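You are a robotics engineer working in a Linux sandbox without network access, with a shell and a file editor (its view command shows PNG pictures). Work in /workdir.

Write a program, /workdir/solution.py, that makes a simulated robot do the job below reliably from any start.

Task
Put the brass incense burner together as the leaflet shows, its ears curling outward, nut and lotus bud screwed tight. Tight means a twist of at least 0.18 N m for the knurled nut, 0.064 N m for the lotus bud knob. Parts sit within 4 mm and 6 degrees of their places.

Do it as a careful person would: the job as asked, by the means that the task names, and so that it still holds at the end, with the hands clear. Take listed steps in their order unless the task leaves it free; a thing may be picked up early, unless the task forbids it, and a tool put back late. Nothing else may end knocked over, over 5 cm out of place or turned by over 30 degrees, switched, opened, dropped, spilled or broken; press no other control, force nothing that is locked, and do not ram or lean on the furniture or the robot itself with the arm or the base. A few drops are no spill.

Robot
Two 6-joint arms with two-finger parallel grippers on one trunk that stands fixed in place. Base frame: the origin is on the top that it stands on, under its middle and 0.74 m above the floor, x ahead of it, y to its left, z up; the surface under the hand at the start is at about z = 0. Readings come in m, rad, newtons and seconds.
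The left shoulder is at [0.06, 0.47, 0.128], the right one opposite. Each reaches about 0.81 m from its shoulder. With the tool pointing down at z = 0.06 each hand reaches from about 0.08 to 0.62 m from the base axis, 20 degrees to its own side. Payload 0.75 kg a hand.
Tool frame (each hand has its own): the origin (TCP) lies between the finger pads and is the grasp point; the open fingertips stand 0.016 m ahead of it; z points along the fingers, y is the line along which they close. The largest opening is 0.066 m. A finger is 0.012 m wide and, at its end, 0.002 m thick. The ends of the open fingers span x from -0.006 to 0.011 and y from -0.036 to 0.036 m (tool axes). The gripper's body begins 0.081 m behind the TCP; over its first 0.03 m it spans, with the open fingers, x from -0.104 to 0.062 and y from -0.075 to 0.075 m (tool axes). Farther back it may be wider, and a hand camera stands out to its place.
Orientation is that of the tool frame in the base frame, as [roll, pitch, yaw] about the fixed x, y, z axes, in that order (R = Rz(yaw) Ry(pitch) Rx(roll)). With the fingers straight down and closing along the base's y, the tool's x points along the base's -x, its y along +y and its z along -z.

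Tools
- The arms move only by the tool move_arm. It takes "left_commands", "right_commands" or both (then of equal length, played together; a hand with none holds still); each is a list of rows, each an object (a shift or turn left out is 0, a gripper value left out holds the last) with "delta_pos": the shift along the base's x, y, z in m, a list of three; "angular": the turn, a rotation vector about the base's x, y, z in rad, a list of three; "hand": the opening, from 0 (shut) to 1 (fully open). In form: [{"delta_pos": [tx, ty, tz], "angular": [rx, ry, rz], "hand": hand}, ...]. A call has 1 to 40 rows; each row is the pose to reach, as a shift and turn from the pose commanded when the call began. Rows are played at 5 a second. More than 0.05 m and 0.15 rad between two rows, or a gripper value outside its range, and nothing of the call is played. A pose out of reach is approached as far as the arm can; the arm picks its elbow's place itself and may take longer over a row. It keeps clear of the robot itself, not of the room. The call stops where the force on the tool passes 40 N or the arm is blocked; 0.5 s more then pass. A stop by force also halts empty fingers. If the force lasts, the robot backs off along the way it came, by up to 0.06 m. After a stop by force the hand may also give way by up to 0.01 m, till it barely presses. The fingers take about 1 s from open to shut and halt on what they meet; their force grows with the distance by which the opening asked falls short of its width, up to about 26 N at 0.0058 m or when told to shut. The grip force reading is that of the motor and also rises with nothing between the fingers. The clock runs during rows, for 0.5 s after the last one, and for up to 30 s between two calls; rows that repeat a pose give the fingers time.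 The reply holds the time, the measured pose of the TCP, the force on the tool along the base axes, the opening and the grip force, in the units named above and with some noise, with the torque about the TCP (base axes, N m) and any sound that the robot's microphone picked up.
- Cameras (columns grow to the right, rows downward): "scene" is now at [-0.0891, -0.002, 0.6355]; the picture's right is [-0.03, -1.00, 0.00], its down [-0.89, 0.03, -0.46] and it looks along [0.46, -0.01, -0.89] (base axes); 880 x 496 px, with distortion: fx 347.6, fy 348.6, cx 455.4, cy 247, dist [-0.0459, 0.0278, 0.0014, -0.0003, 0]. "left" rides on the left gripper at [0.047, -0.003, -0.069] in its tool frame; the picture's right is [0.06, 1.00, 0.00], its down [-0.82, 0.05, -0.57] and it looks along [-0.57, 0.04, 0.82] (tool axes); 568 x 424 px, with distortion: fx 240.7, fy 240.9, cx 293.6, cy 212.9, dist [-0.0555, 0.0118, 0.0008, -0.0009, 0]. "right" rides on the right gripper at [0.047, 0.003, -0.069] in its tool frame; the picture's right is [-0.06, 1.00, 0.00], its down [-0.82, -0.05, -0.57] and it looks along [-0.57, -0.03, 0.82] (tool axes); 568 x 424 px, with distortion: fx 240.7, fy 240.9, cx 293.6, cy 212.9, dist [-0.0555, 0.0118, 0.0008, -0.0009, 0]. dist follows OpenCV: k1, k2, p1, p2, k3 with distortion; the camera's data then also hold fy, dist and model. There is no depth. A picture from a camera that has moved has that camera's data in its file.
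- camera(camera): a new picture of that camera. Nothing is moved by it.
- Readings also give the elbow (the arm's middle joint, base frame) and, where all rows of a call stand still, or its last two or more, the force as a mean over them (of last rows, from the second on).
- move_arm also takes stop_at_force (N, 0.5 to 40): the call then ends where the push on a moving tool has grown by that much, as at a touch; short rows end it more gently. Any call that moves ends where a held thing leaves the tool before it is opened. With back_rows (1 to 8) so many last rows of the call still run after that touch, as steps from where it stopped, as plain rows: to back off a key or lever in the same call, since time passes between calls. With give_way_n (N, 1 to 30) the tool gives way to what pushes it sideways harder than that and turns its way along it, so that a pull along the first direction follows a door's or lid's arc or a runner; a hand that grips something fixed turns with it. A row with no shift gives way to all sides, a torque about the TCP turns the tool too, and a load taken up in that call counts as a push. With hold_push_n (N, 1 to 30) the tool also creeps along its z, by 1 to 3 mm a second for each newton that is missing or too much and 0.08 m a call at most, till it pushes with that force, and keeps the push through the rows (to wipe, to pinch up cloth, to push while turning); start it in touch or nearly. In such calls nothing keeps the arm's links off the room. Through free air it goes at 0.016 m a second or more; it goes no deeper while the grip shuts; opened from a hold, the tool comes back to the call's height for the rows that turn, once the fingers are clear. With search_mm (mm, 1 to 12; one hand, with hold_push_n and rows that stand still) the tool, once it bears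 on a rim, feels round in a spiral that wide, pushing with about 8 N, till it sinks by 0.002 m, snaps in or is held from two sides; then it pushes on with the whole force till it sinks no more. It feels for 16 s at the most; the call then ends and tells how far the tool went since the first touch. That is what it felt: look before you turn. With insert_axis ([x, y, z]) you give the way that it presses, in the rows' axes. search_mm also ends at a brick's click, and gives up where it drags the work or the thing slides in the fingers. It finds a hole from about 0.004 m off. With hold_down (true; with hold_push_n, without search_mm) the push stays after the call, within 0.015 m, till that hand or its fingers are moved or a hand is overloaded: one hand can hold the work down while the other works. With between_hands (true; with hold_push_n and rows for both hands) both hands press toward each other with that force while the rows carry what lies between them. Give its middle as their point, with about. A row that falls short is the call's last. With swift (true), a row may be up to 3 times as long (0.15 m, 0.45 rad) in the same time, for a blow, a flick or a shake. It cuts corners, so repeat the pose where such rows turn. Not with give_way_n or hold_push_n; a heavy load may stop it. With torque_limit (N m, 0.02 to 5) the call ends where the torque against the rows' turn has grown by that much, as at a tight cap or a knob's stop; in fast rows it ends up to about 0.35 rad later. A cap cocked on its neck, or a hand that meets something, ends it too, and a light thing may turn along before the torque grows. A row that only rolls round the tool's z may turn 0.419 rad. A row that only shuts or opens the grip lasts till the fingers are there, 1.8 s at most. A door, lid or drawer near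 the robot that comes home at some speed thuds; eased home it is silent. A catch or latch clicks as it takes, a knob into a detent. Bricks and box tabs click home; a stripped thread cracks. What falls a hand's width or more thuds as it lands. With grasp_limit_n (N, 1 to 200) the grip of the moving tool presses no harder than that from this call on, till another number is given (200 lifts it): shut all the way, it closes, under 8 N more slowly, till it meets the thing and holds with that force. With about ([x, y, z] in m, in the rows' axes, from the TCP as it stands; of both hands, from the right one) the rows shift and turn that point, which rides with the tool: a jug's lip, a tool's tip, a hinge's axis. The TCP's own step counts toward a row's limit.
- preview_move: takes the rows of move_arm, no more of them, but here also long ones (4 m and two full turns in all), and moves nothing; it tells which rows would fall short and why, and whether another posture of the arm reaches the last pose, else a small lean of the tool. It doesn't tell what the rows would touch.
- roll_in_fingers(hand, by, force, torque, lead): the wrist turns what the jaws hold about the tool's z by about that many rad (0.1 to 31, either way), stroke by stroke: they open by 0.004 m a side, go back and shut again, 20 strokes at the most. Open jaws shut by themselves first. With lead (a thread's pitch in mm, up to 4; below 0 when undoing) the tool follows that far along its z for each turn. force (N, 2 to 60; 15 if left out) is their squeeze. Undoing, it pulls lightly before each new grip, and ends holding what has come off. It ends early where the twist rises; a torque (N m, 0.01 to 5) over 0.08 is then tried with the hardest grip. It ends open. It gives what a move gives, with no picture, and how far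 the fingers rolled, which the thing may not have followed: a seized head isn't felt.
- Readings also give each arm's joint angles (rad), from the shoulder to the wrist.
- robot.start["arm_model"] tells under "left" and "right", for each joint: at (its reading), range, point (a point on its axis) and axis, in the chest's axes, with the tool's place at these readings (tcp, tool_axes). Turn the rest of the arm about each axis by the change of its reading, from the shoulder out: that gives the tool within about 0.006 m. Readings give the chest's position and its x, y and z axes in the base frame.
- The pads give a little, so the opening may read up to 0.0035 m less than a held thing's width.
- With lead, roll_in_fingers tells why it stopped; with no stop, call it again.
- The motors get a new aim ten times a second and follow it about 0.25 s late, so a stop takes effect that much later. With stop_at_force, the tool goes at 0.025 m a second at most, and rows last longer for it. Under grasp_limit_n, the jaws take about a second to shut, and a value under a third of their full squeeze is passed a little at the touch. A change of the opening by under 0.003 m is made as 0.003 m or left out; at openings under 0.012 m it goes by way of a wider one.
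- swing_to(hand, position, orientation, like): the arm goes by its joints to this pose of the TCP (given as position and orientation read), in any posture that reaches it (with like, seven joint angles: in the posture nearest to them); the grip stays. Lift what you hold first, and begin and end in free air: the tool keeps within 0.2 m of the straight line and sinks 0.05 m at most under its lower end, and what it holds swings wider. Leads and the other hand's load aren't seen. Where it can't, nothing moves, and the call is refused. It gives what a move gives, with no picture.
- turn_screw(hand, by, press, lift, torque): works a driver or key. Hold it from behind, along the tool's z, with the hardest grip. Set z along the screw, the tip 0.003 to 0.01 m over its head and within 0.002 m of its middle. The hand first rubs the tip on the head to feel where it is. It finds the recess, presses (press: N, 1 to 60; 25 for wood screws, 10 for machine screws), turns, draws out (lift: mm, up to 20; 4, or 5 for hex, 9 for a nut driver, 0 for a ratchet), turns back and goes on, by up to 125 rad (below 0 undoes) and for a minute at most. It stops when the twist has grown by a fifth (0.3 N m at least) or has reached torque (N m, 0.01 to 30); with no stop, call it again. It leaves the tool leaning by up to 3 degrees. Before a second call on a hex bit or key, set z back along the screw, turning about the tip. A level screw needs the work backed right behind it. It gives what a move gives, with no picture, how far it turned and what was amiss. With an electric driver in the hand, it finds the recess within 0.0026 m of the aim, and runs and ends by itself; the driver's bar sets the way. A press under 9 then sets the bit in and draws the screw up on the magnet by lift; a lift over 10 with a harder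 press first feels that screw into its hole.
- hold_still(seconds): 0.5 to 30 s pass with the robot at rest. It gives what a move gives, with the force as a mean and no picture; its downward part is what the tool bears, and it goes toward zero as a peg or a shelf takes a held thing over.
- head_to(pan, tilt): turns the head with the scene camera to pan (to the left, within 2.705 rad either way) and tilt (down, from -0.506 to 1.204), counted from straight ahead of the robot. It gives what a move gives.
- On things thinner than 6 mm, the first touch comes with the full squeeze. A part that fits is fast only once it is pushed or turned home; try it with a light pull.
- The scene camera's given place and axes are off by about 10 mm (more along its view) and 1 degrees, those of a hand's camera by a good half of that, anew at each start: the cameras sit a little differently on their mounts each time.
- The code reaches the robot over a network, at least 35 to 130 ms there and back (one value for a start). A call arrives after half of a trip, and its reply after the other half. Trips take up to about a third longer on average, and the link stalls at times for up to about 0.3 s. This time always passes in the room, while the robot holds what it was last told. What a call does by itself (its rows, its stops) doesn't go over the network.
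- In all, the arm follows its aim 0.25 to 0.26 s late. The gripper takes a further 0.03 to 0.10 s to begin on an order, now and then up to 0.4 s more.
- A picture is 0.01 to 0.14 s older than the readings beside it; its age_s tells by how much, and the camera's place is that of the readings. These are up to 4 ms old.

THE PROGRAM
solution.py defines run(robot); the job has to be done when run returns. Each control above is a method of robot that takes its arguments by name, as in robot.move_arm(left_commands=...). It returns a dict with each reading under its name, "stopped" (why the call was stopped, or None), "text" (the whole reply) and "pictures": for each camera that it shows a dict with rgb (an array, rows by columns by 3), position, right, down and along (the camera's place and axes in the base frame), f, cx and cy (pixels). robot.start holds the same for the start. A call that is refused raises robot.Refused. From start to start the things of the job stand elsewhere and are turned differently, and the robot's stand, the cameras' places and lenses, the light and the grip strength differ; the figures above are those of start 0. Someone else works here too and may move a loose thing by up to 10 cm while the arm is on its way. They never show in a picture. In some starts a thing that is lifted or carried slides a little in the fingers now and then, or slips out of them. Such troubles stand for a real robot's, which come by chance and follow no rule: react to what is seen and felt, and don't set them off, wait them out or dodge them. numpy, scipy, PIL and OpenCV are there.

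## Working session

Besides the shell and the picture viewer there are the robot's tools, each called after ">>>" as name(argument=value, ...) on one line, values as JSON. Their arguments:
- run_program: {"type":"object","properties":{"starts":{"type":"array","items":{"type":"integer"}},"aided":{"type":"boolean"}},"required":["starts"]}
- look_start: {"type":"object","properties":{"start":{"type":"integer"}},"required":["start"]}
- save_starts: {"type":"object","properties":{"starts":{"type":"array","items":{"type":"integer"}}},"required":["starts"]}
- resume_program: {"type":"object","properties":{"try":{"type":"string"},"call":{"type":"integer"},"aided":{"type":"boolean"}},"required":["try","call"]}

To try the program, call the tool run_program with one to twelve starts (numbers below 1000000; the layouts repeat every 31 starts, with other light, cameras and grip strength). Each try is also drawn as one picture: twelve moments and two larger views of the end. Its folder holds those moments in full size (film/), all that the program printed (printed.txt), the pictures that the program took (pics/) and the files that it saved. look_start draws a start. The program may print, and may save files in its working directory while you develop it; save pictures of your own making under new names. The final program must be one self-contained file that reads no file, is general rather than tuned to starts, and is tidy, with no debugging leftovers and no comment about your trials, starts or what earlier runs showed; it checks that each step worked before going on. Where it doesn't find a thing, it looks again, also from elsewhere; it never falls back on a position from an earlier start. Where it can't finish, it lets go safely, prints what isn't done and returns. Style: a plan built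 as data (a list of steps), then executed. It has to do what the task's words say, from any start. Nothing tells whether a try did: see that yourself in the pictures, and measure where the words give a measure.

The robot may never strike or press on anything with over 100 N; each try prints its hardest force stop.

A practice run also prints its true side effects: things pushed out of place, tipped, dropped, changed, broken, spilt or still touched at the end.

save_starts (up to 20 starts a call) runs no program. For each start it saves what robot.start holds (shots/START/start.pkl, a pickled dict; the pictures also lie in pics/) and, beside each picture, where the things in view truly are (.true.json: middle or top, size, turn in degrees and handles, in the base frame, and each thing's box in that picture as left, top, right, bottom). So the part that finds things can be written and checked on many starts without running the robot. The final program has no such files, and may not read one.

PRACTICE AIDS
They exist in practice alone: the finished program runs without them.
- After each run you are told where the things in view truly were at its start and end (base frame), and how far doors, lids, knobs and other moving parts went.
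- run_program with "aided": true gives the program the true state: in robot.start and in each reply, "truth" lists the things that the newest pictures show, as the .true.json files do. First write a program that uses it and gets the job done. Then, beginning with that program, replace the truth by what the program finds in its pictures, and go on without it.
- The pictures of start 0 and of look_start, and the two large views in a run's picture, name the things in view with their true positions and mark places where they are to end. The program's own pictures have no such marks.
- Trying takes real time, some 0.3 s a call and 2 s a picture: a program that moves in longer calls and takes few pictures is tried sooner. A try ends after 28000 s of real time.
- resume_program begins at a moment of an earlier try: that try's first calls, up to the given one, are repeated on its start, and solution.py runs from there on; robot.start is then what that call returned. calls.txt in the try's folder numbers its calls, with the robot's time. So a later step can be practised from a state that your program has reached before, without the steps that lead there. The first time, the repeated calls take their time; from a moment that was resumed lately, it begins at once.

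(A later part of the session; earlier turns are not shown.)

```bash
cd /workdir; wc -l src/*.py; ls runs | tail -8
```

```text
   89 src/a_head.py
  137 src/b_shapes.py
   65 src/c_parts.py
  241 src/d_vision.py
  121 src/e_survey.py
   78 src/f_belief.py
  192 src/g_arm.py
  100 src/h_grips.py
  197 src/i_plan.py
  248 src/j_world.py
  378 src/k_work.py
   28 src/l_main.py
 1874 total
016_start0
017_start0
018_start0
019_start0
020_start1
020_start2
020_start3
020_start4
```

```bash
cd /workdir; for s in 1 2 3 4; do echo "=== $s"; grep -nE "TROUBLE|LOSE|JUMP|!!|CRASH|GIVEN|BACK OUT" runs/020_start$s/printed.txt | cut -c1-220; done
```

```text
=== 1
189:[218 346s] !! move_arm stopped in row 11 (left hand): the torque grew by the amount asked; the commanded pose is now the measured one []
197:[228 358s] !! move_arm stopped in row 8 (left hand): the torque grew by the amount asked; the commanded pose is now the measured one []
204:[239 373s] !! move_arm stopped in row 9 (left hand): the torque grew by the amount asked; the commanded pose is now the measured one []
382:[432 632s] !! move_arm None ['heard: thud']
388:[437 640s] LOSE bud regrip
389:[437 640s] TROUBLE the bud is not where it was ['perform', 'screw', 'regrip', 'lose']
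390:[437 640s] BACK OUT
393:[449 657s] TROUBLE no hand gets at the bud ['<module>', 'run', 'steps', 'perform', 'screw', 'hand_on']
394:[449 657s] BACK OUT
395:[455 663s] TROUBLE no hand gets at the bud ['<module>', 'run', 'steps', 'perform', 'screw', 'hand_on']
396:[455 663s] BACK OUT
397:[461 668s] TROUBLE no hand gets at the bud ['<module>', 'run', 'steps', 'perform', 'screw', 'hand_on']
398:[461 668s] BACK OUT
399:[467 674s] TROUBLE no hand gets at the bud ['<module>', 'run', 'steps', 'perform', 'screw', 'hand_on']
400:[467 674s] BACK OUT
401:[473 679s] TROUBLE no hand gets at the bud ['<module>', 'run', 'steps', 'perform', 'screw', 'hand_on']
402:[473 679s] TROUBLE no hand gets at the bud ['_run_module_as_main', '_run_code', '<module>', 'run', 'steps', 'perform']
403:[473 679s] GIVEN UP
408:[473 679s] BACK OUT
=== 2
17:[10 21s] JUMP foot [0.213, 0.104, 0.04] [0.172, 0.058, 0.04] tilt 0
20:[12 23s] JUMP foot [0.171, 0.057, 0.04] [0.156, 0.04, 0.04] tilt 0
31:[22 36s] JUMP bowl [0.131, -0.112, 0.028] [0.129, -0.124, 0.028] tilt 0
43:[40 55s] LOSE stem see
44:[40 55s] TROUBLE the stem is not where it was ['take', 'reach_for', 'see', 'lose']
45:[40 55s] BACK OUT
50:[52 69s] LOSE stem see
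51:[52 69s] TROUBLE the stem is not where it was ['take', 'reach_for', 'see', 'lose']
52:[52 69s] BACK OUT
57:[64 83s] LOSE stem see
58:[64 83s] TROUBLE the stem is not where it was ['take', 'reach_for', 'see', 'lose']
59:[64 83s] BACK OUT
107:[125 177s] LOSE foot fit_in
108:[125 177s] TROUBLE the foot is not where it was ['<lambda>', 'fit_in', 'lose']
109:[125 177s] BACK OUT
150:[183 270s] LOSE nut note_gone
151:[183 270s] TROUBLE the nut is not where it was ['put_on', 'carry', 'take_stock', 'note_gone', 'lose']
154:[187 281s] TROUBLE no way to bring the nut to its place ['run', 'steps', 'perform', 'put_on', 'carry', 'choose']
155:[187 281s] BACK OUT
156:[198 304s] LOSE nut inspect
157:[198 304s] TROUBLE the nut is not where it was ['put_on', 'carry', 'inspect', 'lose']
158:[198 304s] BACK OUT
160:[210 328s] LOSE nut inspect
161:[210 328s] TROUBLE the nut is not where it was ['put_on', 'carry', 'inspect', 'lose']
162:[210 328s] BACK OUT
164:[222 352s] LOSE nut inspect
165:[222 352s] TROUBLE the nut is not where it was ['put_on', 'carry', 'inspect', 'lose']
166:[222 352s] BACK OUT
168:[234 376s] LOSE nut inspect
169:[234 376s] TROUBLE the nut is not where it was ['put_on', 'carry', 'inspect', 'lose']
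170:[234 376s] BACK OUT
172:[246 399s] LOSE nut inspect
173:[246 399s] TROUBLE the nut is not where it was ['put_on', 'carry', 'inspect', 'lose']
174:[246 399s] TROUBLE the nut is not where it was ['_run_module_as_main', '_run_code', '<module>', 'run', 'steps', 'perform']
175:[246 399s] GIVEN UP
180:[246 399s] BACK OUT
=== 3
33:[35 65s] !! move_arm stopped in row 4 (right hand): the force on the tool passed its limit at 51 N (the readings are from after the stop); the commanded pose is now the measured one []
34:[36 66s] TROUBLE the right arm was stopped: stopped in row 4 (right hand): the force on the tool passed its limit at 51 N (the readings are from after the stop); the commanded pose is now the measured one ['set_down',
35:[36 66s] BACK OUT
189:[241 371s] !! move_arm stopped in row 12 (right hand): the torque grew by the amount asked; the commanded pose is now the measured one []
197:[251 388s] !! move_arm stopped in row 22 (right hand): the torque grew by the amount asked; the commanded pose is now the measured one []
204:[261 406s] !! move_arm stopped in row 23 (right hand): the torque grew by the amount asked; the commanded pose is now the measured one []
361:[460 666s] LOSE bud see
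362:[460 666s] TROUBLE the bud is not where it was ['take', 'reach_for', 'see', 'lose']
363:[460 666s] BACK OUT
379:[484 720s] JUMP leaflet [0.592, -0.152, 0.133] [0.608, -0.152, 0.133] tilt 0
382:[486 721s] JUMP leaflet [0.608, -0.152, 0.133] [0.621, -0.148, 0.133] tilt 0
457:[582 866s] !! move_arm stopped in row 14 (right hand): the torque grew by the amount asked; the commanded pose is now the measured one []
465:[592 890s] !! move_arm stopped in row 30 (right hand): the torque grew by the amount asked; the commanded pose is now the measured one []
472:[602 908s] !! move_arm stopped in row 17 (right hand): the torque grew by the amount asked; the commanded pose is now the measured one []
479:[606 912s] BACK OUT
=== 4
81:[78 132s] JUMP nut [0.33, 0.016, 0.013] [0.28, 0.051, 0.013] tilt 90
84:[80 132s] LOSE nut see
85:[80 132s] TROUBLE the nut is not where it was ['take', 'reach_for', 'see', 'lose']
86:[80 132s] BACK OUT
192:[224 384s] !! move_arm stopped in row 11 (right hand): the torque grew by the amount asked; the commanded pose is now the measured one []
200:[234 401s] !! move_arm stopped in row 17 (right hand): the torque grew by the amount asked; the commanded pose is now the measured one []
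207:[242 412s] !! move_arm stopped in row 11 (right hand): the torque grew by the amount asked; the commanded pose is now the measured one []
434:[498 789s] !! move_arm stopped in row 13 (right hand): the torque grew by the amount asked; the commanded pose is now the measured one []
473:[551 893s] TROUBLE the bud does not get tight ['run', 'steps', 'perform', 'screw', 'tighten']
474:[551 893s] BACK OUT
500:[587 942s] !! move_arm stopped in row 4 (right hand): the torque grew by the amount asked; the commanded pose is now the measured one []
508:[597 964s] !! move_arm stopped in row 32 (right hand): the torque grew by the amount asked; the commanded pose is now the measured one []
515:[605 975s] !! move_arm stopped in row 4 (right hand): the torque grew by the amount asked; the commanded pose is now the measured one []
522:[609 979s] BACK OUT
```

```bash
cd /workdir; cat src/a_head.py src/b_shapes.py src/c_parts.py
```

```text
"""Assembles the brass incense burner: finds the parts, fits them by sight and touch, screws them tight."""
from dataclasses import dataclass
from functools import cached_property

import cv2
import numpy as np
from scipy.linalg import block_diag
from scipy.spatial import ConvexHull
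from scipy.spatial.transform import Rotation

MM = 1e-3
UP = np.array([0.0, 0.0, 1.0])


class Trouble(Exception):
    """A step did not come out as it should."""


# ---------------------------------------------------------------- geometry

def unit(a):
    return a / (np.linalg.norm(a, axis=-1, keepdims=True) + 1e-12)


def ramp(x, low, high):
    return np.clip((x - low) / (high - low), 0, 1)


def wrap(angle):
    return (angle + np.pi) % (2 * np.pi) - np.pi


def turn(vector):
    return cv2.Rodrigues(np.asarray(vector, float))[0]


def turn_vector(rotation):
    return cv2.Rodrigues(np.ascontiguousarray(rotation))[0].ravel()


def about(axis, angle):
    """Rotation matrices about a coordinate axis (0, 1 or 2) for any array of angles."""
    angle = np.asarray(angle, float)
    i, j = (axis + 1) % 3, (axis + 2) % 3
    out = np.zeros(angle.shape + (3, 3))
    out[..., axis, axis] = 1
    out[..., i, i] = out[..., j, j] = np.cos(angle)
    out[..., j, i] = np.sin(angle)
    out[..., i, j] = -np.sin(angle)
    return out


def pose(position=(0, 0, 0), rotation=np.eye(3)):
    position, rotation = np.asarray(position, float), np.asarray(rotation, float)
    out = np.zeros(np.broadcast_shapes(position.shape[:-1], rotation.shape[:-2]) + (4, 4))
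    out[..., :3, :3], out[..., :3, 3], out[..., 3, 3] = rotation, position, 1
    return out


def inverse(frame):
    return np.linalg.inv(frame)


def place(frame, points):
    """Points given in a frame, expressed in that frame's parent."""
    points = np.asarray(points, float)
    if points.ndim == 1:
        return frame[..., :3, :3] @ points + frame[..., :3, 3]
    return points @ np.swapaxes(frame[..., :3, :3], -1, -2) + frame[..., None, :3, 3]


def shifted(frame, shift):
    return pose(frame[..., :3, 3] + shift, frame[..., :3, :3])


def turned(frame, vector, centre):
    rotation = turn(vector)
    return pose(centre - rotation @ centre, rotation) @ frame


def turn_between(a, b):
    """The shortest turn that takes direction a to direction b."""
    axis = np.cross(a, b)
    return unit(axis) * np.arctan2(np.linalg.norm(axis), a @ b)


def heading(frame):
    return np.arctan2(frame[..., 1, 0], frame[..., 0, 0])


# ---------------------------------------------------------------- shapes

class Lathe:
    """A turned solid: a closed outline of (radius, height) in mm, and which of its corners show as creases."""

    def __init__(self, outline, creases=()):
        self.outline = np.array(outline, float) * MM
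        self.creases = creases
        ring = about(2, np.arange(24) * np.pi / 12)[:, :, 0]
        rings = np.array([ring * r + UP * z for r, z in self.outline])
        self.corners = rings.reshape(-1, 3)
        self.hulls = np.concatenate([rings[:-1], rings[1:]], 1)

    def edges(self, eye, step):
        """Points and tangents of the outlines and creases that face the eye."""
        start, run = self.outline[:-1], np.diff(self.outline, axis=0)
        length = np.linalg.norm(run, axis=1)
        normal = np.c_[run[:, 1], -run[:, 0]] / length[:, None]
        facing = normal[:, 0] * np.hypot(eye[0], eye[1])
        limit = normal[:, 0] * start[:, 0] + normal[:, 1] * (start[:, 1] - eye[2])
        rows = []
        for i, (r, z) in enumerate(start):
            if abs(limit[i]) < facing[i]:
                count = max(round(length[i] / step), 1)
                along = start[i] + (np.arange(count)[:, None] + 0.5) / count * run[i]
                for angle in np.arccos(limit[i] / facing[i]) * np.array([1, -1]):
                    rows.append(np.c_[along, np.tile([angle, *run[i] / length[i], 0], (count, 1))])
            if r > 0.5 * MM:
                angle = np.linspace(0, 2 * np.pi, max(int(2 * np.pi * r / step), 16), endpoint=False)
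                before, after = (facing[j] * np.cos(angle) > limit[j] for j in (i - 1, i))
                angle = angle[(before != after) | (before & (i in self.creases))]
                rows.append(np.outer(angle, [0, 0, 1, 0, 0, 0]) + [r, z, 0, 0, 0, 1])
        r, z, angle, out, up, around = np.concatenate(rows).T
        c, s = np.cos(angle + np.arctan2(eye[1], eye[0])), np.sin(angle + np.arctan2(eye[1], eye[0]))
        return np.c_[r * c, r * s, z], np.c_[out * c - around * s, out * s + around * c, up]

    def last_hit(self, points, rays):
        """How far along each ray the solid is last met; minus infinity for a miss."""
        start, run = self.outline[:-1], np.diff(self.outline, axis=0)
        rise = np.where(abs(run[:, 1]) < 1e-6, 1e-6, run[:, 1])
        height = points[:, 2:] - start[:, 1]
        radius, growth = start[:, 0] + run[:, 0] / rise * height, run[:, 0] / rise * rays[:, 2:]
        a = (rays[:, :2] ** 2).sum(1)[:, None] - growth ** 2 + 1e-12
        b = (points[:, :2] * rays[:, :2]).sum(1)[:, None] - radius * growth
        gap = b * b - a * ((points[:, :2] ** 2).sum(1)[:, None] - radius ** 2)
        far = (np.multiply.outer([1, -1], np.sqrt(np.maximum(gap, 0))) - b) / a
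        share = (height + far * rays[:, 2:]) / rise
        return np.where((gap > 0) & (share >= 0) & (share <= 1), far, -np.inf).max((0, 2))


class Block:
    """A convex solid, given by its corners in mm."""

    def __init__(self, corners):
        self.corners = np.array(corners, float) * MM
        self.hulls = self.corners[None]
        hull = ConvexHull(self.corners)
        self.planes = hull.equations
        self.sides = [(*np.delete(hull.simplices[f], k), f, g) for f in range(len(hull.simplices))
                      for k, g in enumerate(hull.neighbors[f])
                      if f < g and self.planes[f, :3] @ self.planes[g, :3] < 0.9999]

    def edges(self, eye, step):
        facing = self.planes @ np.r_[eye, 1] > 0
        points, tangents = [], []
        for a, b, f, g in self.sides:
            if facing[f] != facing[g] or facing[f] and self.planes[f, :3] @ self.planes[g, :3] < 0.5:
                run = self.corners[b] - self.corners[a]
                count = max(round(np.linalg.norm(run) / step), 1)
                points.append(self.corners[a] + (np.arange(count)[:, None] + 0.5) / count * run)
                tangents.append(np.tile(unit(run), (count, 1)))
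        return np.concatenate(points), np.concatenate(tangents)

    def last_hit(self, points, rays):
        slope = rays @ self.planes[:, :3].T + 1e-12
        far = -(points @ self.planes[:, :3].T + self.planes[:, 3]) / slope
        enter, leave = np.where(slope < 0, far, -np.inf).max(1), np.where(slope > 0, far, np.inf).min(1)
        return np.where(enter < leave, leave, -np.inf)


def slab(outline, thickness, y=0):
    """A convex outline in x and z, drawn out along y."""
    return Block([(x, y + side * thickness / 2, z) for x, z in outline for side in (-1, 1)])


def box(x0, x1, width, z0, z1, y=0):
    return slab([(x0, z0), (x1, z0), (x1, z1), (x0, z1)], width, y)


class Shape:
    """Solids that move together, each with its pose in the shape's frame."""

    def __init__(self, *solids):
        self.solids = [s if isinstance(s, tuple) else (s, np.eye(4)) for s in solids]

    def __add__(self, other):
        return Shape(*self.solids, *other.solids)

    def at(self, frame):
        return Shape(*[(solid, frame @ own) for solid, own in self.solids])

    @cached_property
    def corners(self):
        return np.concatenate([place(own, solid.corners) for solid, own in self.solids])

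    @cached_property
    def middle(self):
        return (self.corners.min(0) + self.corners.max(0)) / 2

    @cached_property
    def hulls(self):
        """Sets of points whose convex hulls together cover the shape."""
        return [hull for solid, own in self.solids for hull in place(own, solid.hulls)]

    def last_hit(self, points, rays):
        far = np.full(len(points), -np.inf)
        for solid, own in self.solids:
            far = np.maximum(far, solid.last_hit((points - own[:3, 3]) @ own[:3, :3], rays @ own[:3, :3]))
        return far

    def edges(self, eye, step, others=None):
        """The edges seen from the eye: points, tangents, and whether only the room lies beyond each."""
        points, tangents = [], []
        for solid, own in self.solids:
            p, t = solid.edges(place(inverse(own), eye), step)
            points.append(place(own, p))
            tangents.append(t @ own[:3, :3].T)
        points, tangents = np.concatenate(points), np.concatenate(tangents)
        everything = self + others if others else self
        seen = everything.last_hit(points, unit(eye - points)) < 1.5 * MM
        points, tangents = points[seen], tangents[seen]
        rays = unit(eye - points)
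        aside = unit(np.cross(rays, tangents)) * 1.2 * MM
        left, right = (np.isfinite(everything.last_hit(points + side * aside, rays)) for side in (1, -1))
        return points, np.where((left & ~right)[:, None], -tangents, tangents), left != right


# ---------------------------------------------------------------- the burner's parts

HALF_TURN = pose(rotation=about(2, np.pi))
SOCKET_RADIUS, SOCKET_TOP = 70.4, 39.6

FOOT = Shape(Lathe([(0, 0), (66, 0), (66, 8.5), (31, 22), (4, 22), (4, 78), (3.2, 80), (0, 80)], (2, 3, 4, 6)))
STEM = Shape(Lathe([(6.7, 0), (18.3, 0), (25.2, 14), (25.2, 22), (18.3, 36), (6.7, 36), (6.7, 0)], (0, 1, 4, 5)))
SOCKET = Shape(box(60.9, 63.6, 16.8, 15.7, SOCKET_TOP), box(77.2, 79.9, 16.8, 15.7, SOCKET_TOP),
               box(60.9, 79.9, 2.7, 15.7, SOCKET_TOP, 7.05), box(60.9, 79.9, 2.7, 15.7, SOCKET_TOP, -7.05),
               box(50, 60.9, 11, 25, 34.4))
BOWL = Shape(Lathe([(4.5, 0), (20, 0), (34.7, 4), (49.3, 12), (54.1, 20), (56, 26.4), (53, 37), (49.3, 44), (48.4, 48),
                    (50, 49), (50, 56), (46.2, 56), (46.2, 30), (40, 16), (24, 3), (4.5, 3), (4.5, 0)],
                   (9, 10, 11, 15))) + SOCKET + SOCKET.at(HALF_TURN)
NUT = Shape(Lathe([(4.5, 10), (4.5, 0), (9.7, 0), (9.7, 18.8), (13.3, 18.8), (13.3, 39), (0, 39)], (1, 2, 3, 4, 5)))
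EAR = Shape(box(-5, 5, 7.6, 0, 22.4), slab([(-6.5, 22.4), (6.5, 22.4), (10.1, 49.7), (-3.1, 49.7)], 7.6),
            slab([(-3.1, 49.7), (10.1, 49.7), (18.9, 65.6), (13.7, 80), (1.2, 66.8)], 7.6),
            slab([(23.2 + 10.8 * np.cos(a), 74.4 + 10.8 * np.sin(a)) for a in np.arange(20) * np.pi / 10], 10))
NECK = Shape(Lathe([(24.6, 6.4), (41, 6.4), (41, 0), (44, 0), (44, 6.4), (54, 6.4), (54, 10.5), (28.5, 10.5),
                    (28.5, 28), (25.9, 28), (24.6, 25.6), (24.6, 6.4)], range(10)))
CUP = Shape(Lathe([(0, 0), (20.4, 0), (22.9, 3.7), (22.9, 22), (27.5, 22), (27.5, 36), (25.4, 36), (25.4, 31), (0, 31)],
                  (4, 5, 6)))
LID = Shape(Lathe([(0, 0), (36, 0), (36, 3), (32.7, 6), (32.7, 33.8), (22.5, 43.4), (11, 47.7), (11, 61.6), (3, 61.6),
                   (3, 71), (1.5, 73), (0, 73)], (6, 7, 8)))
BUD = Shape(Lathe([(3.3, 8), (3.3, 0), (9.2, 0), (9.2, 5.6), (13.5, 15), (12.5, 25.5), (5.1, 35), (0, 42)], (1, 2)))
HOLDER = Shape(box(15.1, 35.3, 18.4, 8, 28.2))
STAND = Shape(box(-60, 60, 60, 0, 8)) + HOLDER + HOLDER.at(HALF_TURN)
IN_STAND = [side @ pose([25.2 * MM, 0, 8 * MM]) for side in (np.eye(4), HALF_TURN)]
LEAFLET_WIDTH = 0.42

ARM_BASES = {"left": pose([0.06, 0.47, 0]), "right": pose([0.06, -0.47, 0])}
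PLATE = Block([(111.7 * np.cos(a), 111.7 * np.sin(a), z) for a in np.radians(np.arange(22.5, 360, 45)) for z in (0, 7)])
TURRET = Shape(Lathe([(0, 0), (72, 0), (72, 130), (0, 130)]), box(-200, 0, 112, 0, 50))
MAST_FOOT = Lathe([(0, 0), (47, 0), (47, 60), (0, 60)])
MAST = Shape(MAST_FOOT, box(-170, -110, 62, 300, 301))
LANDMARKS = Shape(MAST_FOOT, *[(PLATE, base) for base in ARM_BASES.values()])


def lying(radius, middle):
    """A turned part on its side, its base toward +x."""
    return pose([middle * MM, 0, radius * MM], about(1, -np.pi / 2))



def fingers(opening):
    """Both fingers in the tool's frame, drawn a little too large."""
    corners = np.array([(10, -0.5, 17.5), (-2, -0.5, 17.5), (10, 3, 17.5), (-2, 3, 17.5), (-18, 3, -30), (18, 3, -30),
                        (18, 20, -25), (-18, 20, -25), (23, 30, -50), (-26, 6, -55), (-26, 32, -55), (23, 6, -50)])
    return Shape(*[Block((corners + [0, opening / 2 / MM, 0]) * [1, side, 1]) for side in (1, -1)])


class FingerOutline:
    """The fingers' outline as their own camera sees it."""
    middle = np.zeros(3)

    def __init__(self, opening):
        corners = np.array([(16.96, 17.96, -25), (8.74, -0.32, 16.54), (-0.82, -0.85, 15.21), (-16.98, 3.55, -30)]) * MM
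        shares = [np.linspace(0, 0.96, 30), np.linspace(0.15, 0.85, 12), np.linspace(0.04, 1, 30)]
        runs = list(zip(corners + [0, opening / 2, 0], np.diff(corners, axis=0), shares))
        points = np.concatenate([start + np.outer(share, run) for start, run, share in runs])
        tangents = np.concatenate([np.tile(unit(run), (len(share), 1)) for _, run, share in runs])
        self.points, self.tangents = np.r_[points, points * [1, -1, 1]], np.r_[-tangents, tangents * [1, -1, 1]]

    def edges(self, *_):
        return self.points, self.tangents, np.ones(len(self.points), bool)
```

```bash
cd /workdir; cat src/d_vision.py src/e_survey.py src/f_belief.py
```

```text
# ---------------------------------------------------------------- pictures

CLOTH = np.array([90, 115, 82], np.float32)


def camera_pose(picture):
    u, _, v = np.linalg.svd(np.array([picture["right"], picture["down"], picture["along"]]).T)
    return pose(picture["position"], u @ v)


class View:
    """A picture, the place it was taken from, what screens it, and the maps that fitting needs."""

    def __init__(self, picture, frame=None, stuff="brass", screen=None):
        self.rgb = picture["rgb"]
        self.image = cv2.GaussianBlur(self.rgb.astype(np.float32), (0, 0), 0.6)
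        self.size = np.array(self.rgb.shape[1::-1])
        self.focal = np.array([picture["f"], picture["fy"]])
        self.centre = np.array([picture["cx"], picture["cy"]])
        self.distortion = np.array(picture["dist"])
        self.frame = camera_pose(picture) if frame is None else frame
        self.open = np.pad(np.ones(self.size[::-1] - 6, np.float32), 3)
        self.stuff, self.screen = stuff, screen

    @property
    def eye(self):
        return self.frame[:3, 3]

    @cached_property
    def green(self):
        r, g, b = self.image.transpose(2, 0, 1)
        return (g > 1.1 * r) & (g > 1.1 * b) & (g > 25)

    @cached_property
    def cloth(self):
        return np.median(self.image[self.green], 0) if self.green.sum() > 500 else CLOTH

    @cached_property
    def warmth(self):
        r, g, b = (self.image * (CLOTH / CLOTH[1] * self.cloth[1] / self.cloth)).transpose(2, 0, 1)
        return (r - b) / (r + g + b + 30)

    @cached_property
    def material(self):
        """How much each pixel looks like what is sought: brass and wood, or the robot's own grey."""
        r, g, _ = self.image.transpose(2, 0, 1)
        if self.stuff == "robot":
            grey = ramp(r / (g + 1) * self.cloth[1] / self.cloth[0], 1.1, 1.25)
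            return np.maximum(grey, ramp(g / self.cloth[1], 0.6, 0.4)) * ramp(self.warmth, 0.22, 0.14)
        return np.maximum(ramp(self.warmth, 0.12, 0.3), ramp(r, 170, 210) * ramp(r - g, -15, -3))

    @cached_property
    def edge_maps(self):
        """Evidence for an outline facing each of 16 ways, then for an inner edge lying each of 8 ways."""
        level = cv2.dilate(self.image, np.ones((3, 3))) + 25
        gx, gy = (cv2.Sobel(self.image, cv2.CV_32F, a, 1 - a, scale=0.25) / level for a in (1, 0))
        xx, yy, xy = (gx * gx).sum(2), (gy * gy).sum(2), (gx * gy).sum(2)
        ways = np.c_[np.cos(np.arange(16) * np.pi / 8), np.sin(np.arange(16) * np.pi / 8)].astype(np.float32)
        steep = [np.sqrt(np.maximum(c * c * xx + s * s * yy + 2 * c * s * xy, 0)) for c, s in ways[:8]]
        steep = [ramp(steep[k] - steep[k - 4], 0.01, 0.15) for k in range(8)]
        ahead = [cv2.warpAffine(self.material, np.float32([[1, 0, -2 * c], [0, 1, -2 * s]]), tuple(self.size),
                                borderMode=cv2.BORDER_REPLICATE) for c, s in ways]
        maps = [steep[k % 8] * ahead[k - 8] * (1 - 0.7 * ahead[k]) for k in range(16)]
        maps += [0.7 * steep[k] * np.minimum(ahead[k], ahead[k + 8]) for k in range(8)]
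        return np.stack([cv2.GaussianBlur(m, (0, 0), 1.2) * self.open for m in maps])

    def pixels(self, points):
        local = (np.asarray(points) - self.eye) @ self.frame[:3, :3]
        x, y = np.moveaxis(local[..., :2] / np.maximum(local[..., 2:], MM), -1, 0)
        rr = np.minimum(x * x + y * y, 3.0)
        k1, k2, p1, p2, _ = self.distortion
        gain = 1 + rr * (k1 + k2 * rr)
        bent = [x * gain + 2 * p1 * x * y + p2 * (rr + 2 * x * x), y * gain + p1 * (rr + 2 * y * y) + 2 * p2 * x * y]
        return np.stack(bent, -1) * self.focal + self.centre

    def rays(self, pixels):
        lens = np.array([[self.focal[0], 0, self.centre[0]], [0, self.focal[1], self.centre[1]], [0, 0, 1]])
        flat = cv2.undistortPoints(np.array(pixels, float).reshape(-1, 1, 2), lens, self.distortion)[:, 0]
        return np.c_[flat, np.ones(len(flat))] @ self.frame[:3, :3].T

    def on_level(self, pixels, height):
        rays = self.rays(pixels)
        return self.eye + rays * (height - self.eye[2]) / np.minimum(rays[:, 2:], -1e-3)

    def sample(self, image, pixels):
        pixels = pixels.astype(np.float32)
        return cv2.remap(image, pixels[..., 0], pixels[..., 1], cv2.INTER_LINEAR, borderMode=cv2.BORDER_REPLICATE)

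    def is_open(self, pixels):
        x, y = np.moveaxis(np.clip(np.round(pixels), 0, self.size - 1).astype(int), -1, 0)
        return self.open[y, x]

    def hide(self, points, margin=3):
        """Leaves out of all fits what lies behind the convex hull of these points."""
        hull = cv2.convexHull(np.round(self.pixels(points)).astype(np.int32))
        cv2.fillConvexPoly(self.open, hull, 0)
        cv2.polylines(self.open, [hull], True, 0, 2 * margin)

    def normals(self, points, tangents):
        pixels = self.pixels(points)
        along = unit(self.pixels(points + 0.1 * MM * tangents) - pixels)
        return pixels, np.c_[along[:, 1], -along[:, 0]]

    def nearest_edges(self, pixels, normals, outer, reach):
        """For each expected edge point: how far along its normal the edge is found, and how surely."""
        steps = np.arange(-reach - 2.5, reach + 2.51, 0.5)
        lines = pixels[:, None] + steps[:, None] * normals[:, None]
        aside = np.c_[-normals[:, 1], normals[:, 0]][:, None]
        colour = sum(self.sample(self.image, lines + k * aside) for k in (-1, 0, 1)) / 3
        material = self.sample(self.material, lines)
        inner, beyond = material[:, 1:-9], material[:, 9:-1]
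        level = np.maximum(colour[:, 5:-3], colour[:, 3:-5]).mean(1, keepdims=True) + 25
        steep = np.linalg.norm((colour[:, 5:-3] - colour[:, 3:-5]) / level, axis=2)
        before, here, after, steps = steep[:, :-2], steep[:, 1:-1], steep[:, 2:], steps[5:-5]
        sure = np.where(outer[:, None], inner * (1 - 0.7 * beyond), np.minimum(inner, beyond))
        sure = sure * (here >= after) * (here > before) * ramp(here, 0.015, 0.09)
        merit = sure * (1 + np.minimum(here, 0.3)) * np.exp(-0.5 * (steps / (0.6 * reach)) ** 2)
        best = np.arange(len(pixels)), merit.argmax(1)
        fraction = (before[best] - after[best]) / np.minimum(before[best] - 2 * here[best] + after[best], -1e-9)
        return steps[best[1]] + 0.25 * np.clip(fraction, -1, 1), sure[best]


# ---------------------------------------------------------------- fitting shapes to edges

def spread(shift, rotation):
    """A covariance from standard deviations: shift in mm, rotation in degrees, one or three of each."""
    return np.diag(np.r_[np.broadcast_to(shift, 3) * MM, np.radians(np.broadcast_to(rotation, 3))] ** 2)


class Fit:
    """Finds the pose of a shape in a view, near an expected pose with a covariance about the shape's middle."""

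    def __init__(self, view, shape, expected, covariance, others=None):
        self.view, self.shape, self.expected, self.others = view, shape, expected, others
        self.belief = np.linalg.inv(covariance)
        self.spread = np.linalg.cholesky(covariance)
        self.frame, self.covariance, self.quality, self.merit, self.count = expected, covariance, 0.0, -np.inf, 0

    def edges(self, frame):
        back = inverse(frame)
        eye = place(back, self.view.eye)
        step = max(np.linalg.norm(eye - self.shape.middle) * 3.5 / self.view.focal[0], MM)
        edges = self.shape.edges(eye, step, self.others and self.others.at(back))
        if self.view.screen:
            points = place(frame, edges[0])
            seen = self.view.screen.last_hit(points, unit(self.view.eye - points)) < 0
            edges = [values[seen] for values in edges]
        return edges

    def departure(self, frame):
        middle = self.shape.middle
        return np.r_[place(frame, middle) - place(self.expected, middle),
                     turn_vector(frame[:3, :3] @ self.expected[:3, :3].T)]

    def moved(self, frame, change):
        return shifted(turned(frame, change[3:], place(frame, self.shape.middle)), change[:3])

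    def measure(self, frame, edges, reach):
        """The edge offsets in pixels, their weights, and how they change with the pose."""
        points, tangents = place(frame, edges[0]), edges[1] @ frame[:3, :3].T
        pixels, normals = self.view.normals(points, tangents)
        offset, weight = self.view.nearest_edges(pixels, normals, edges[2], reach)
        shown = self.view.is_open(pixels)
        weight = weight * shown / (1 + (offset / max(0.3 * reach, 0.5)) ** 2)
        slope = ((self.view.pixels(points + 1e-5 * np.eye(3)[:, None]) - pixels) * normals).sum(2).T / 1e-5
        return offset, weight, np.c_[slope, np.cross(points - place(frame, self.shape.middle), slope)], shown.sum()

    def settle(self, frame, edges, reaches):
        """Slides the shape onto the nearest edges, and keeps the outcome if it is the best so far."""
        if len(edges[0]) < 8:
            return
        for reach in reaches:
            offset, weight, slope, count = self.measure(frame, edges, reach)
            trust = weight * min(1, 60 / max(count, 1)) * (4 / reach) ** 2
            if reach > 4:
                trust = trust * np.where(edges[2], 3 * weight, 0.1)
            normal = slope.T @ (slope * trust[:, None]) + self.belief
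            pull = slope.T @ (trust * offset) - self.belief @ self.departure(frame)
            frame = self.moved(frame, np.linalg.solve(normal, pull))
        away = self.departure(frame)
        quality = weight.sum() / (count + 10)
        merit = quality - 0.004 * away @ self.belief @ away
        if merit > self.merit:
            self.frame, self.quality, self.merit, self.count = frame, quality, merit, count
            self.covariance = np.linalg.inv(normal)

    def scan(self, frame, pixels):
        """Scores shifts of the outline over the picture and returns the best as (score, pose)."""
        points, tangents, outer = self.edges(frame)
        if len(points) < 8:
            return []
        some = np.linspace(0, len(points) - 1, min(len(points), 160)).astype(int)
        at, normals = self.view.normals(place(frame, points[some]), tangents[some] @ frame[:3, :3].T)
        way = np.round(np.arctan2(normals[:, 1], normals[:, 0]) / (np.pi / 8)).astype(int)
        way = np.where(outer[some], way % 16, 16 + way % 8)[:, None, None]
        grid = np.arange(-pixels, pixels + 1, 2)
        x, y = (np.clip(np.round(at[:, k:k + 1]).astype(int) + grid, 0, self.view.size[k] - 1) for k in (0, 1))
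        x, y = x[:, None, :], y[:, :, None]
        score = self.view.edge_maps[way, y, x].sum(0) / (0.7 * self.view.open[y, x].sum(0) + 0.3 * len(some))
        peaks = np.argwhere(score >= cv2.dilate(score, np.ones((5, 5))))
        peaks = peaks[np.argsort(-score[tuple(peaks.T)])[:3]]
        middle = place(frame, self.shape.middle)
        depth = (middle - self.view.eye) @ self.view.frame[:3, 2]
        targets = self.view.eye + depth * self.view.rays(self.view.pixels(middle) + grid[peaks[:, ::-1]])
        return [(score[j, i], shifted(frame, target - middle)) for (j, i), target in zip(peaks, targets)]

    def run(self, shakes=12, turns=(0,)):
        """Searches as widely as the covariance asks, also from these extra turns about the upright."""
        middle = place(self.expected, self.shape.middle)
        sight = middle - self.view.eye
        distance = np.linalg.norm(sight)
        width = 2.5 * np.linalg.norm(self.spread[:3], 2) / distance
        depth = min(1.5 * np.linalg.norm(unit(sight) @ self.spread[:3]) / distance, 0.2)
        pixels = int(min(width * self.view.focal[0], 80))
        starts = [(0, self.expected)]
        if pixels > 6:
            starts += sorted((found for angle in turns for scale in np.arange(-int(depth / 0.05), int(depth / 0.05) + 1)
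                              for found in self.scan(self.moved(self.expected, np.r_[sight * 0.05 * scale, angle * UP]),
                                                     pixels)), key=lambda found: -found[0])[:5]
        for _, frame in starts:
            self.settle(frame, self.edges(frame), (10, 7, 5, 4, 3, 2, 2))
        dice = np.random.default_rng(0)
        for k in range(shakes):
            if k % 4 == 0:
                edges = self.edges(self.frame)
            change = self.spread @ dice.normal(size=6)
            change[:3] *= min(1, 0.02 / width)
            change[:3] += sight * dice.normal() * min(depth / 2, 0.02)
            change[3:] = np.clip(change[3:], -0.06, 0.06)
            self.settle(self.moved(self.frame, change), edges, (7, 5, 4, 3, 2, 2)[k % 2 * 2:])
        self.merit = -np.inf
        self.settle(self.frame, self.edges(self.frame), (2, 2, 2))
        return self


    def evidence(self):
        """The departure from the expected pose that the picture alone speaks for, and its covariance."""
        information = np.linalg.inv(self.covariance)
        noise = np.linalg.inv(information - 0.999 * self.belief)
        return noise @ information @ self.departure(self.frame), noise

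# ---------------------------------------------------------------- finding things on the table

def largest_pieces(mask, least):
    count, labels, stats, _ = cv2.connectedComponentsWithStats(mask.astype(np.uint8))
    return [labels == k for k in 1 + np.argsort(-stats[1:, cv2.CC_STAT_AREA]) if stats[k, cv2.CC_STAT_AREA] >= least]


def pixels_of(mask):
    return np.argwhere(mask)[:, ::-1]


def hull_mask(mask):
    return cv2.fillConvexPoly(np.zeros(mask.shape, np.uint8), cv2.convexHull(pixels_of(mask).astype(np.int32)), 1) > 0


def grown(mask, pixels):
    disc = cv2.getStructuringElement(cv2.MORPH_ELLIPSE, (2 * abs(pixels) + 1,) * 2)
    return (cv2.dilate if pixels > 0 else cv2.erode)(mask.astype(np.uint8), disc) > 0


def outlines_of(mask):
    return cv2.findContours(mask.astype(np.uint8), cv2.RETR_EXTERNAL, cv2.CHAIN_APPROX_NONE)[0]


class Survey:
    """What one picture shows on the table: the leaflet, and the patches that may be parts."""

    def __init__(self, view):
        self.view = view
        view.hide(MAST.corners, 2)
        cloth = largest_pieces(grown(view.green, -2), 0.02 * view.green.size)
        table = hull_mask(np.any(cloth, 0)) if cloth else np.zeros_like(view.green)
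        r, g, _ = view.image.transpose(2, 0, 1)
        pale = (g > view.cloth[1]) & (r > 1.22 * g * view.cloth[0] / view.cloth[1]) & (view.warmth < 0.16) & (view.open > 0)
        pale |= (r > 245) & (view.open > 0)
        paper = [piece for piece in map(hull_mask, largest_pieces(grown(grown(pale, 2), -3), 300))
                 if (piece & grown(table, -6)).sum() > 300 and 0.02 < (view.warmth[piece] > 0.16).mean() < 0.4
                 and np.ptp(view.on_level(pixels_of(piece), 0), axis=0).max() > 0.17]
        paper = hull_mask(np.any(paper, 0)) if paper else np.zeros_like(table)
        self.leaflet = self.front_edge(paper) if paper.any() else None
        things = ((view.warmth > 0.16) | pale) & grown(table, 6) & ~grown(paper, 3) & (view.open > 0)
        self.mask = np.zeros(things.shape, np.uint8)
        self.patches = []
        for outline in outlines_of(grown(grown(things, 1), -1)):
            patch = cv2.drawContours(np.zeros_like(self.mask), [outline], 0, 1, -1) > 0
            where = view.on_level(pixels_of(patch).mean(0), 0.02)[0]
            area = patch.sum() * (np.linalg.norm(where - view.eye) / view.focal[0]) ** 2
            if 2e-4 < area < 0.06 and grown(table, -3)[patch].mean() > 0.5 and not self.on_leaflet(where):
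                self.mask[patch] = 1
                self.patches.append((where, np.array(cv2.boundingRect(outline))))

    def front_edge(self, paper):
        """The leaflet's lower front edge: its middle, the way back from it, and its half length at the most."""
        ground = self.view.on_level(outlines_of(paper)[0][:, 0], 0)[:, :2]
        backs = about(2, np.radians(np.arange(360)))[:, :2, 0]
        depth = ground @ backs.T
        on_edge = depth < depth.min(0) + 8 * MM
        best = np.argmax(on_edge.sum(0) * (backs @ unit(min(ground, key=np.linalg.norm)) > 0.6))
        back = backs[best]
        across = np.array([-back[1], back[0]])
        along = ground[on_edge[:, best]] @ across
        middle = back * depth[:, best].min() + across * (along.min() + along.max()) / 2
        return middle, back, max(LEAFLET_WIDTH - np.ptp(along) / 2, LEAFLET_WIDTH / 2)

    def on_leaflet(self, point):
        if self.leaflet is None:
            return False
        middle, back, half = self.leaflet
        away = point[:2] - middle
        return away @ back > 0 and abs(away @ [-back[1], back[0]]) < half + 0.5 * away @ back

    def silhouette(self, shape, frame):
        """The shape's image as a small mask, and that mask's corner in the picture."""
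        hulls = [self.view.pixels(place(frame, hull)) for hull in shape.hulls]
        corner = np.floor(np.concatenate(hulls).min(0)).astype(int) - 6
        size = np.minimum(np.concatenate(hulls).max(0).astype(int) + 7 - corner, 600)
        mask = np.zeros(size[::-1], np.uint8)
        for hull in hulls:
            cv2.fillConvexPoly(mask, cv2.convexHull(np.round(4 * (hull - corner)).astype(np.int32)), 255, cv2.LINE_AA, 2)
        return mask > 200, corner

    def match(self, shape, frame, patch):
        """Slides the shape's silhouette over a patch: how well it can cover it (1 at best), and in which pose."""
        inside, corner = self.silhouette(shape, frame)
        if not 0.1 * patch[2:].prod() < inside.size or inside.sum() > 3 * patch[2:].prod():
            return 0, frame
        ring = grown(inside, max(2, min(int(np.sqrt(inside.sum()) / 10), 5))) & ~inside
        kernel = (inside / inside.sum() - 0.5 * ring / ring.sum()).astype(np.float32)
        size = np.array(inside.shape[::-1])
        low = patch[:2] + np.minimum(patch[2:] - size, 0) - 8
        span = np.maximum(patch[2:], size) - np.minimum(patch[2:] - size, 0) + 16
        area = cv2.warpAffine(self.mask, np.float32([[1, 0, -low[0]], [0, 1, -low[1]]]), tuple(span))
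        _, score, _, at = cv2.minMaxLoc(cv2.matchTemplate(area.astype(np.float32), kernel, cv2.TM_CCORR))
        middle = place(frame, shape.middle)
        moved = self.view.on_level(self.view.pixels(middle) + low + at - corner, middle[2])[0]
        return score, shifted(frame, moved - middle)

    def candidates(self, shape, rest, yaws, near=None, within=np.inf):
        """The best (score, pose) of a shape on each patch."""
        found = []
        for where, patch in self.patches:
            if near is None or np.linalg.norm((where - near)[:2]) < within:
                frames = pose([*where[:2], 0], about(2, yaws)) @ rest
                score, frame = max((self.match(shape, frame, patch) for frame in frames), key=lambda m: m[0])
                if score > 0.4:
                    found.append(self.match(shape, frame, patch))
        return found

    def covered(self, shape, frame, margin=0):
        """The rows and columns of the pixels that the shape covers."""
        inside, corner = self.silhouette(shape, frame)
        return tuple(np.clip(pixels_of(grown(inside, margin)) + corner, 0, self.view.size - 1).T[::-1])

    def bare_share(self, shape, frame):
        return self.view.green[self.covered(shape, frame)].mean()

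    def explain(self, shape, frame):
        """Takes the shape's pixels out of the patches."""
        self.mask[self.covered(shape, frame, 1)] = 0


# ---------------------------------------------------------------- what is known, and how well

def cross_matrix(a):
    return np.cross(np.eye(3), a)


class Belief:
    """One Kalman filter over the errors of both arms, their cameras and all things."""

    def __init__(self):
        self.covariance, self.members = np.zeros((0, 0)), []

    def enrol(self, member, covariance):
        first = len(self.covariance)
        self.covariance = block_diag(self.covariance, covariance)
        self.members.append(member)
        return slice(first, len(self.covariance))

    def columns(self, slot, slope):
        out = np.zeros((6, len(self.covariance)))
        out[:, slot] = slope
        return out

    def loosen(self, slot, covariance, keep=1.0):
        """Keeps a share of what is known about these errors, and adds new doubt."""
        self.covariance[slot] *= keep
        self.covariance[:, slot] *= keep
        self.covariance[slot, slot] += covariance

    def doubt(self, slope):
        return slope @ self.covariance @ slope.T

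    def surprise(self, slope, departure, noise):
        return departure @ np.linalg.solve(self.doubt(slope) + noise, departure)

    def update(self, slope, departure, noise):
        gain = self.covariance @ slope.T @ np.linalg.inv(self.doubt(slope) + noise)
        self.covariance -= gain @ slope @ self.covariance
        self.covariance = (self.covariance + self.covariance.T) / 2
        for member in self.members:
            member.correct(gain[member.slot] @ departure)


class Body:
    """Something with an uncertain pose that rides on a parent: an arm, another body, or None for the table."""

    def __init__(self, belief):
        self.belief, self.slot = belief, belief.enrol(self, np.zeros((6, 6)))
        self.parent = self.local = None

    def put(self, parent, local, covariance):
        self.parent, self.local = parent, local
        self.belief.loosen(self.slot, covariance, keep=0)

    @property
    def ground(self):
        return self.parent.frame if self.parent else np.eye(4)

    @property
    def frame(self):
        return self.ground @ self.local

    @property
    def pivot(self):
        return np.zeros(3) if isinstance(self.parent, Arm) else self.local[:3, 3]

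    def own_slope(self, point):
        axes, lever = self.ground[:3, :3], point - place(self.ground, self.pivot)
        return np.block([[axes, -cross_matrix(lever) @ axes], [0 * axes, axes]])

    def slope(self, point):
        """How all errors shift a point that rides with the body, and turn it."""
        return self.belief.columns(self.slot, self.own_slope(point)) + (self.parent.slope(point) if self.parent else 0)

    def correct(self, change):
        if self.local is not None:
            self.local = shifted(turned(self.local, change[3:], self.pivot), change[:3])
```

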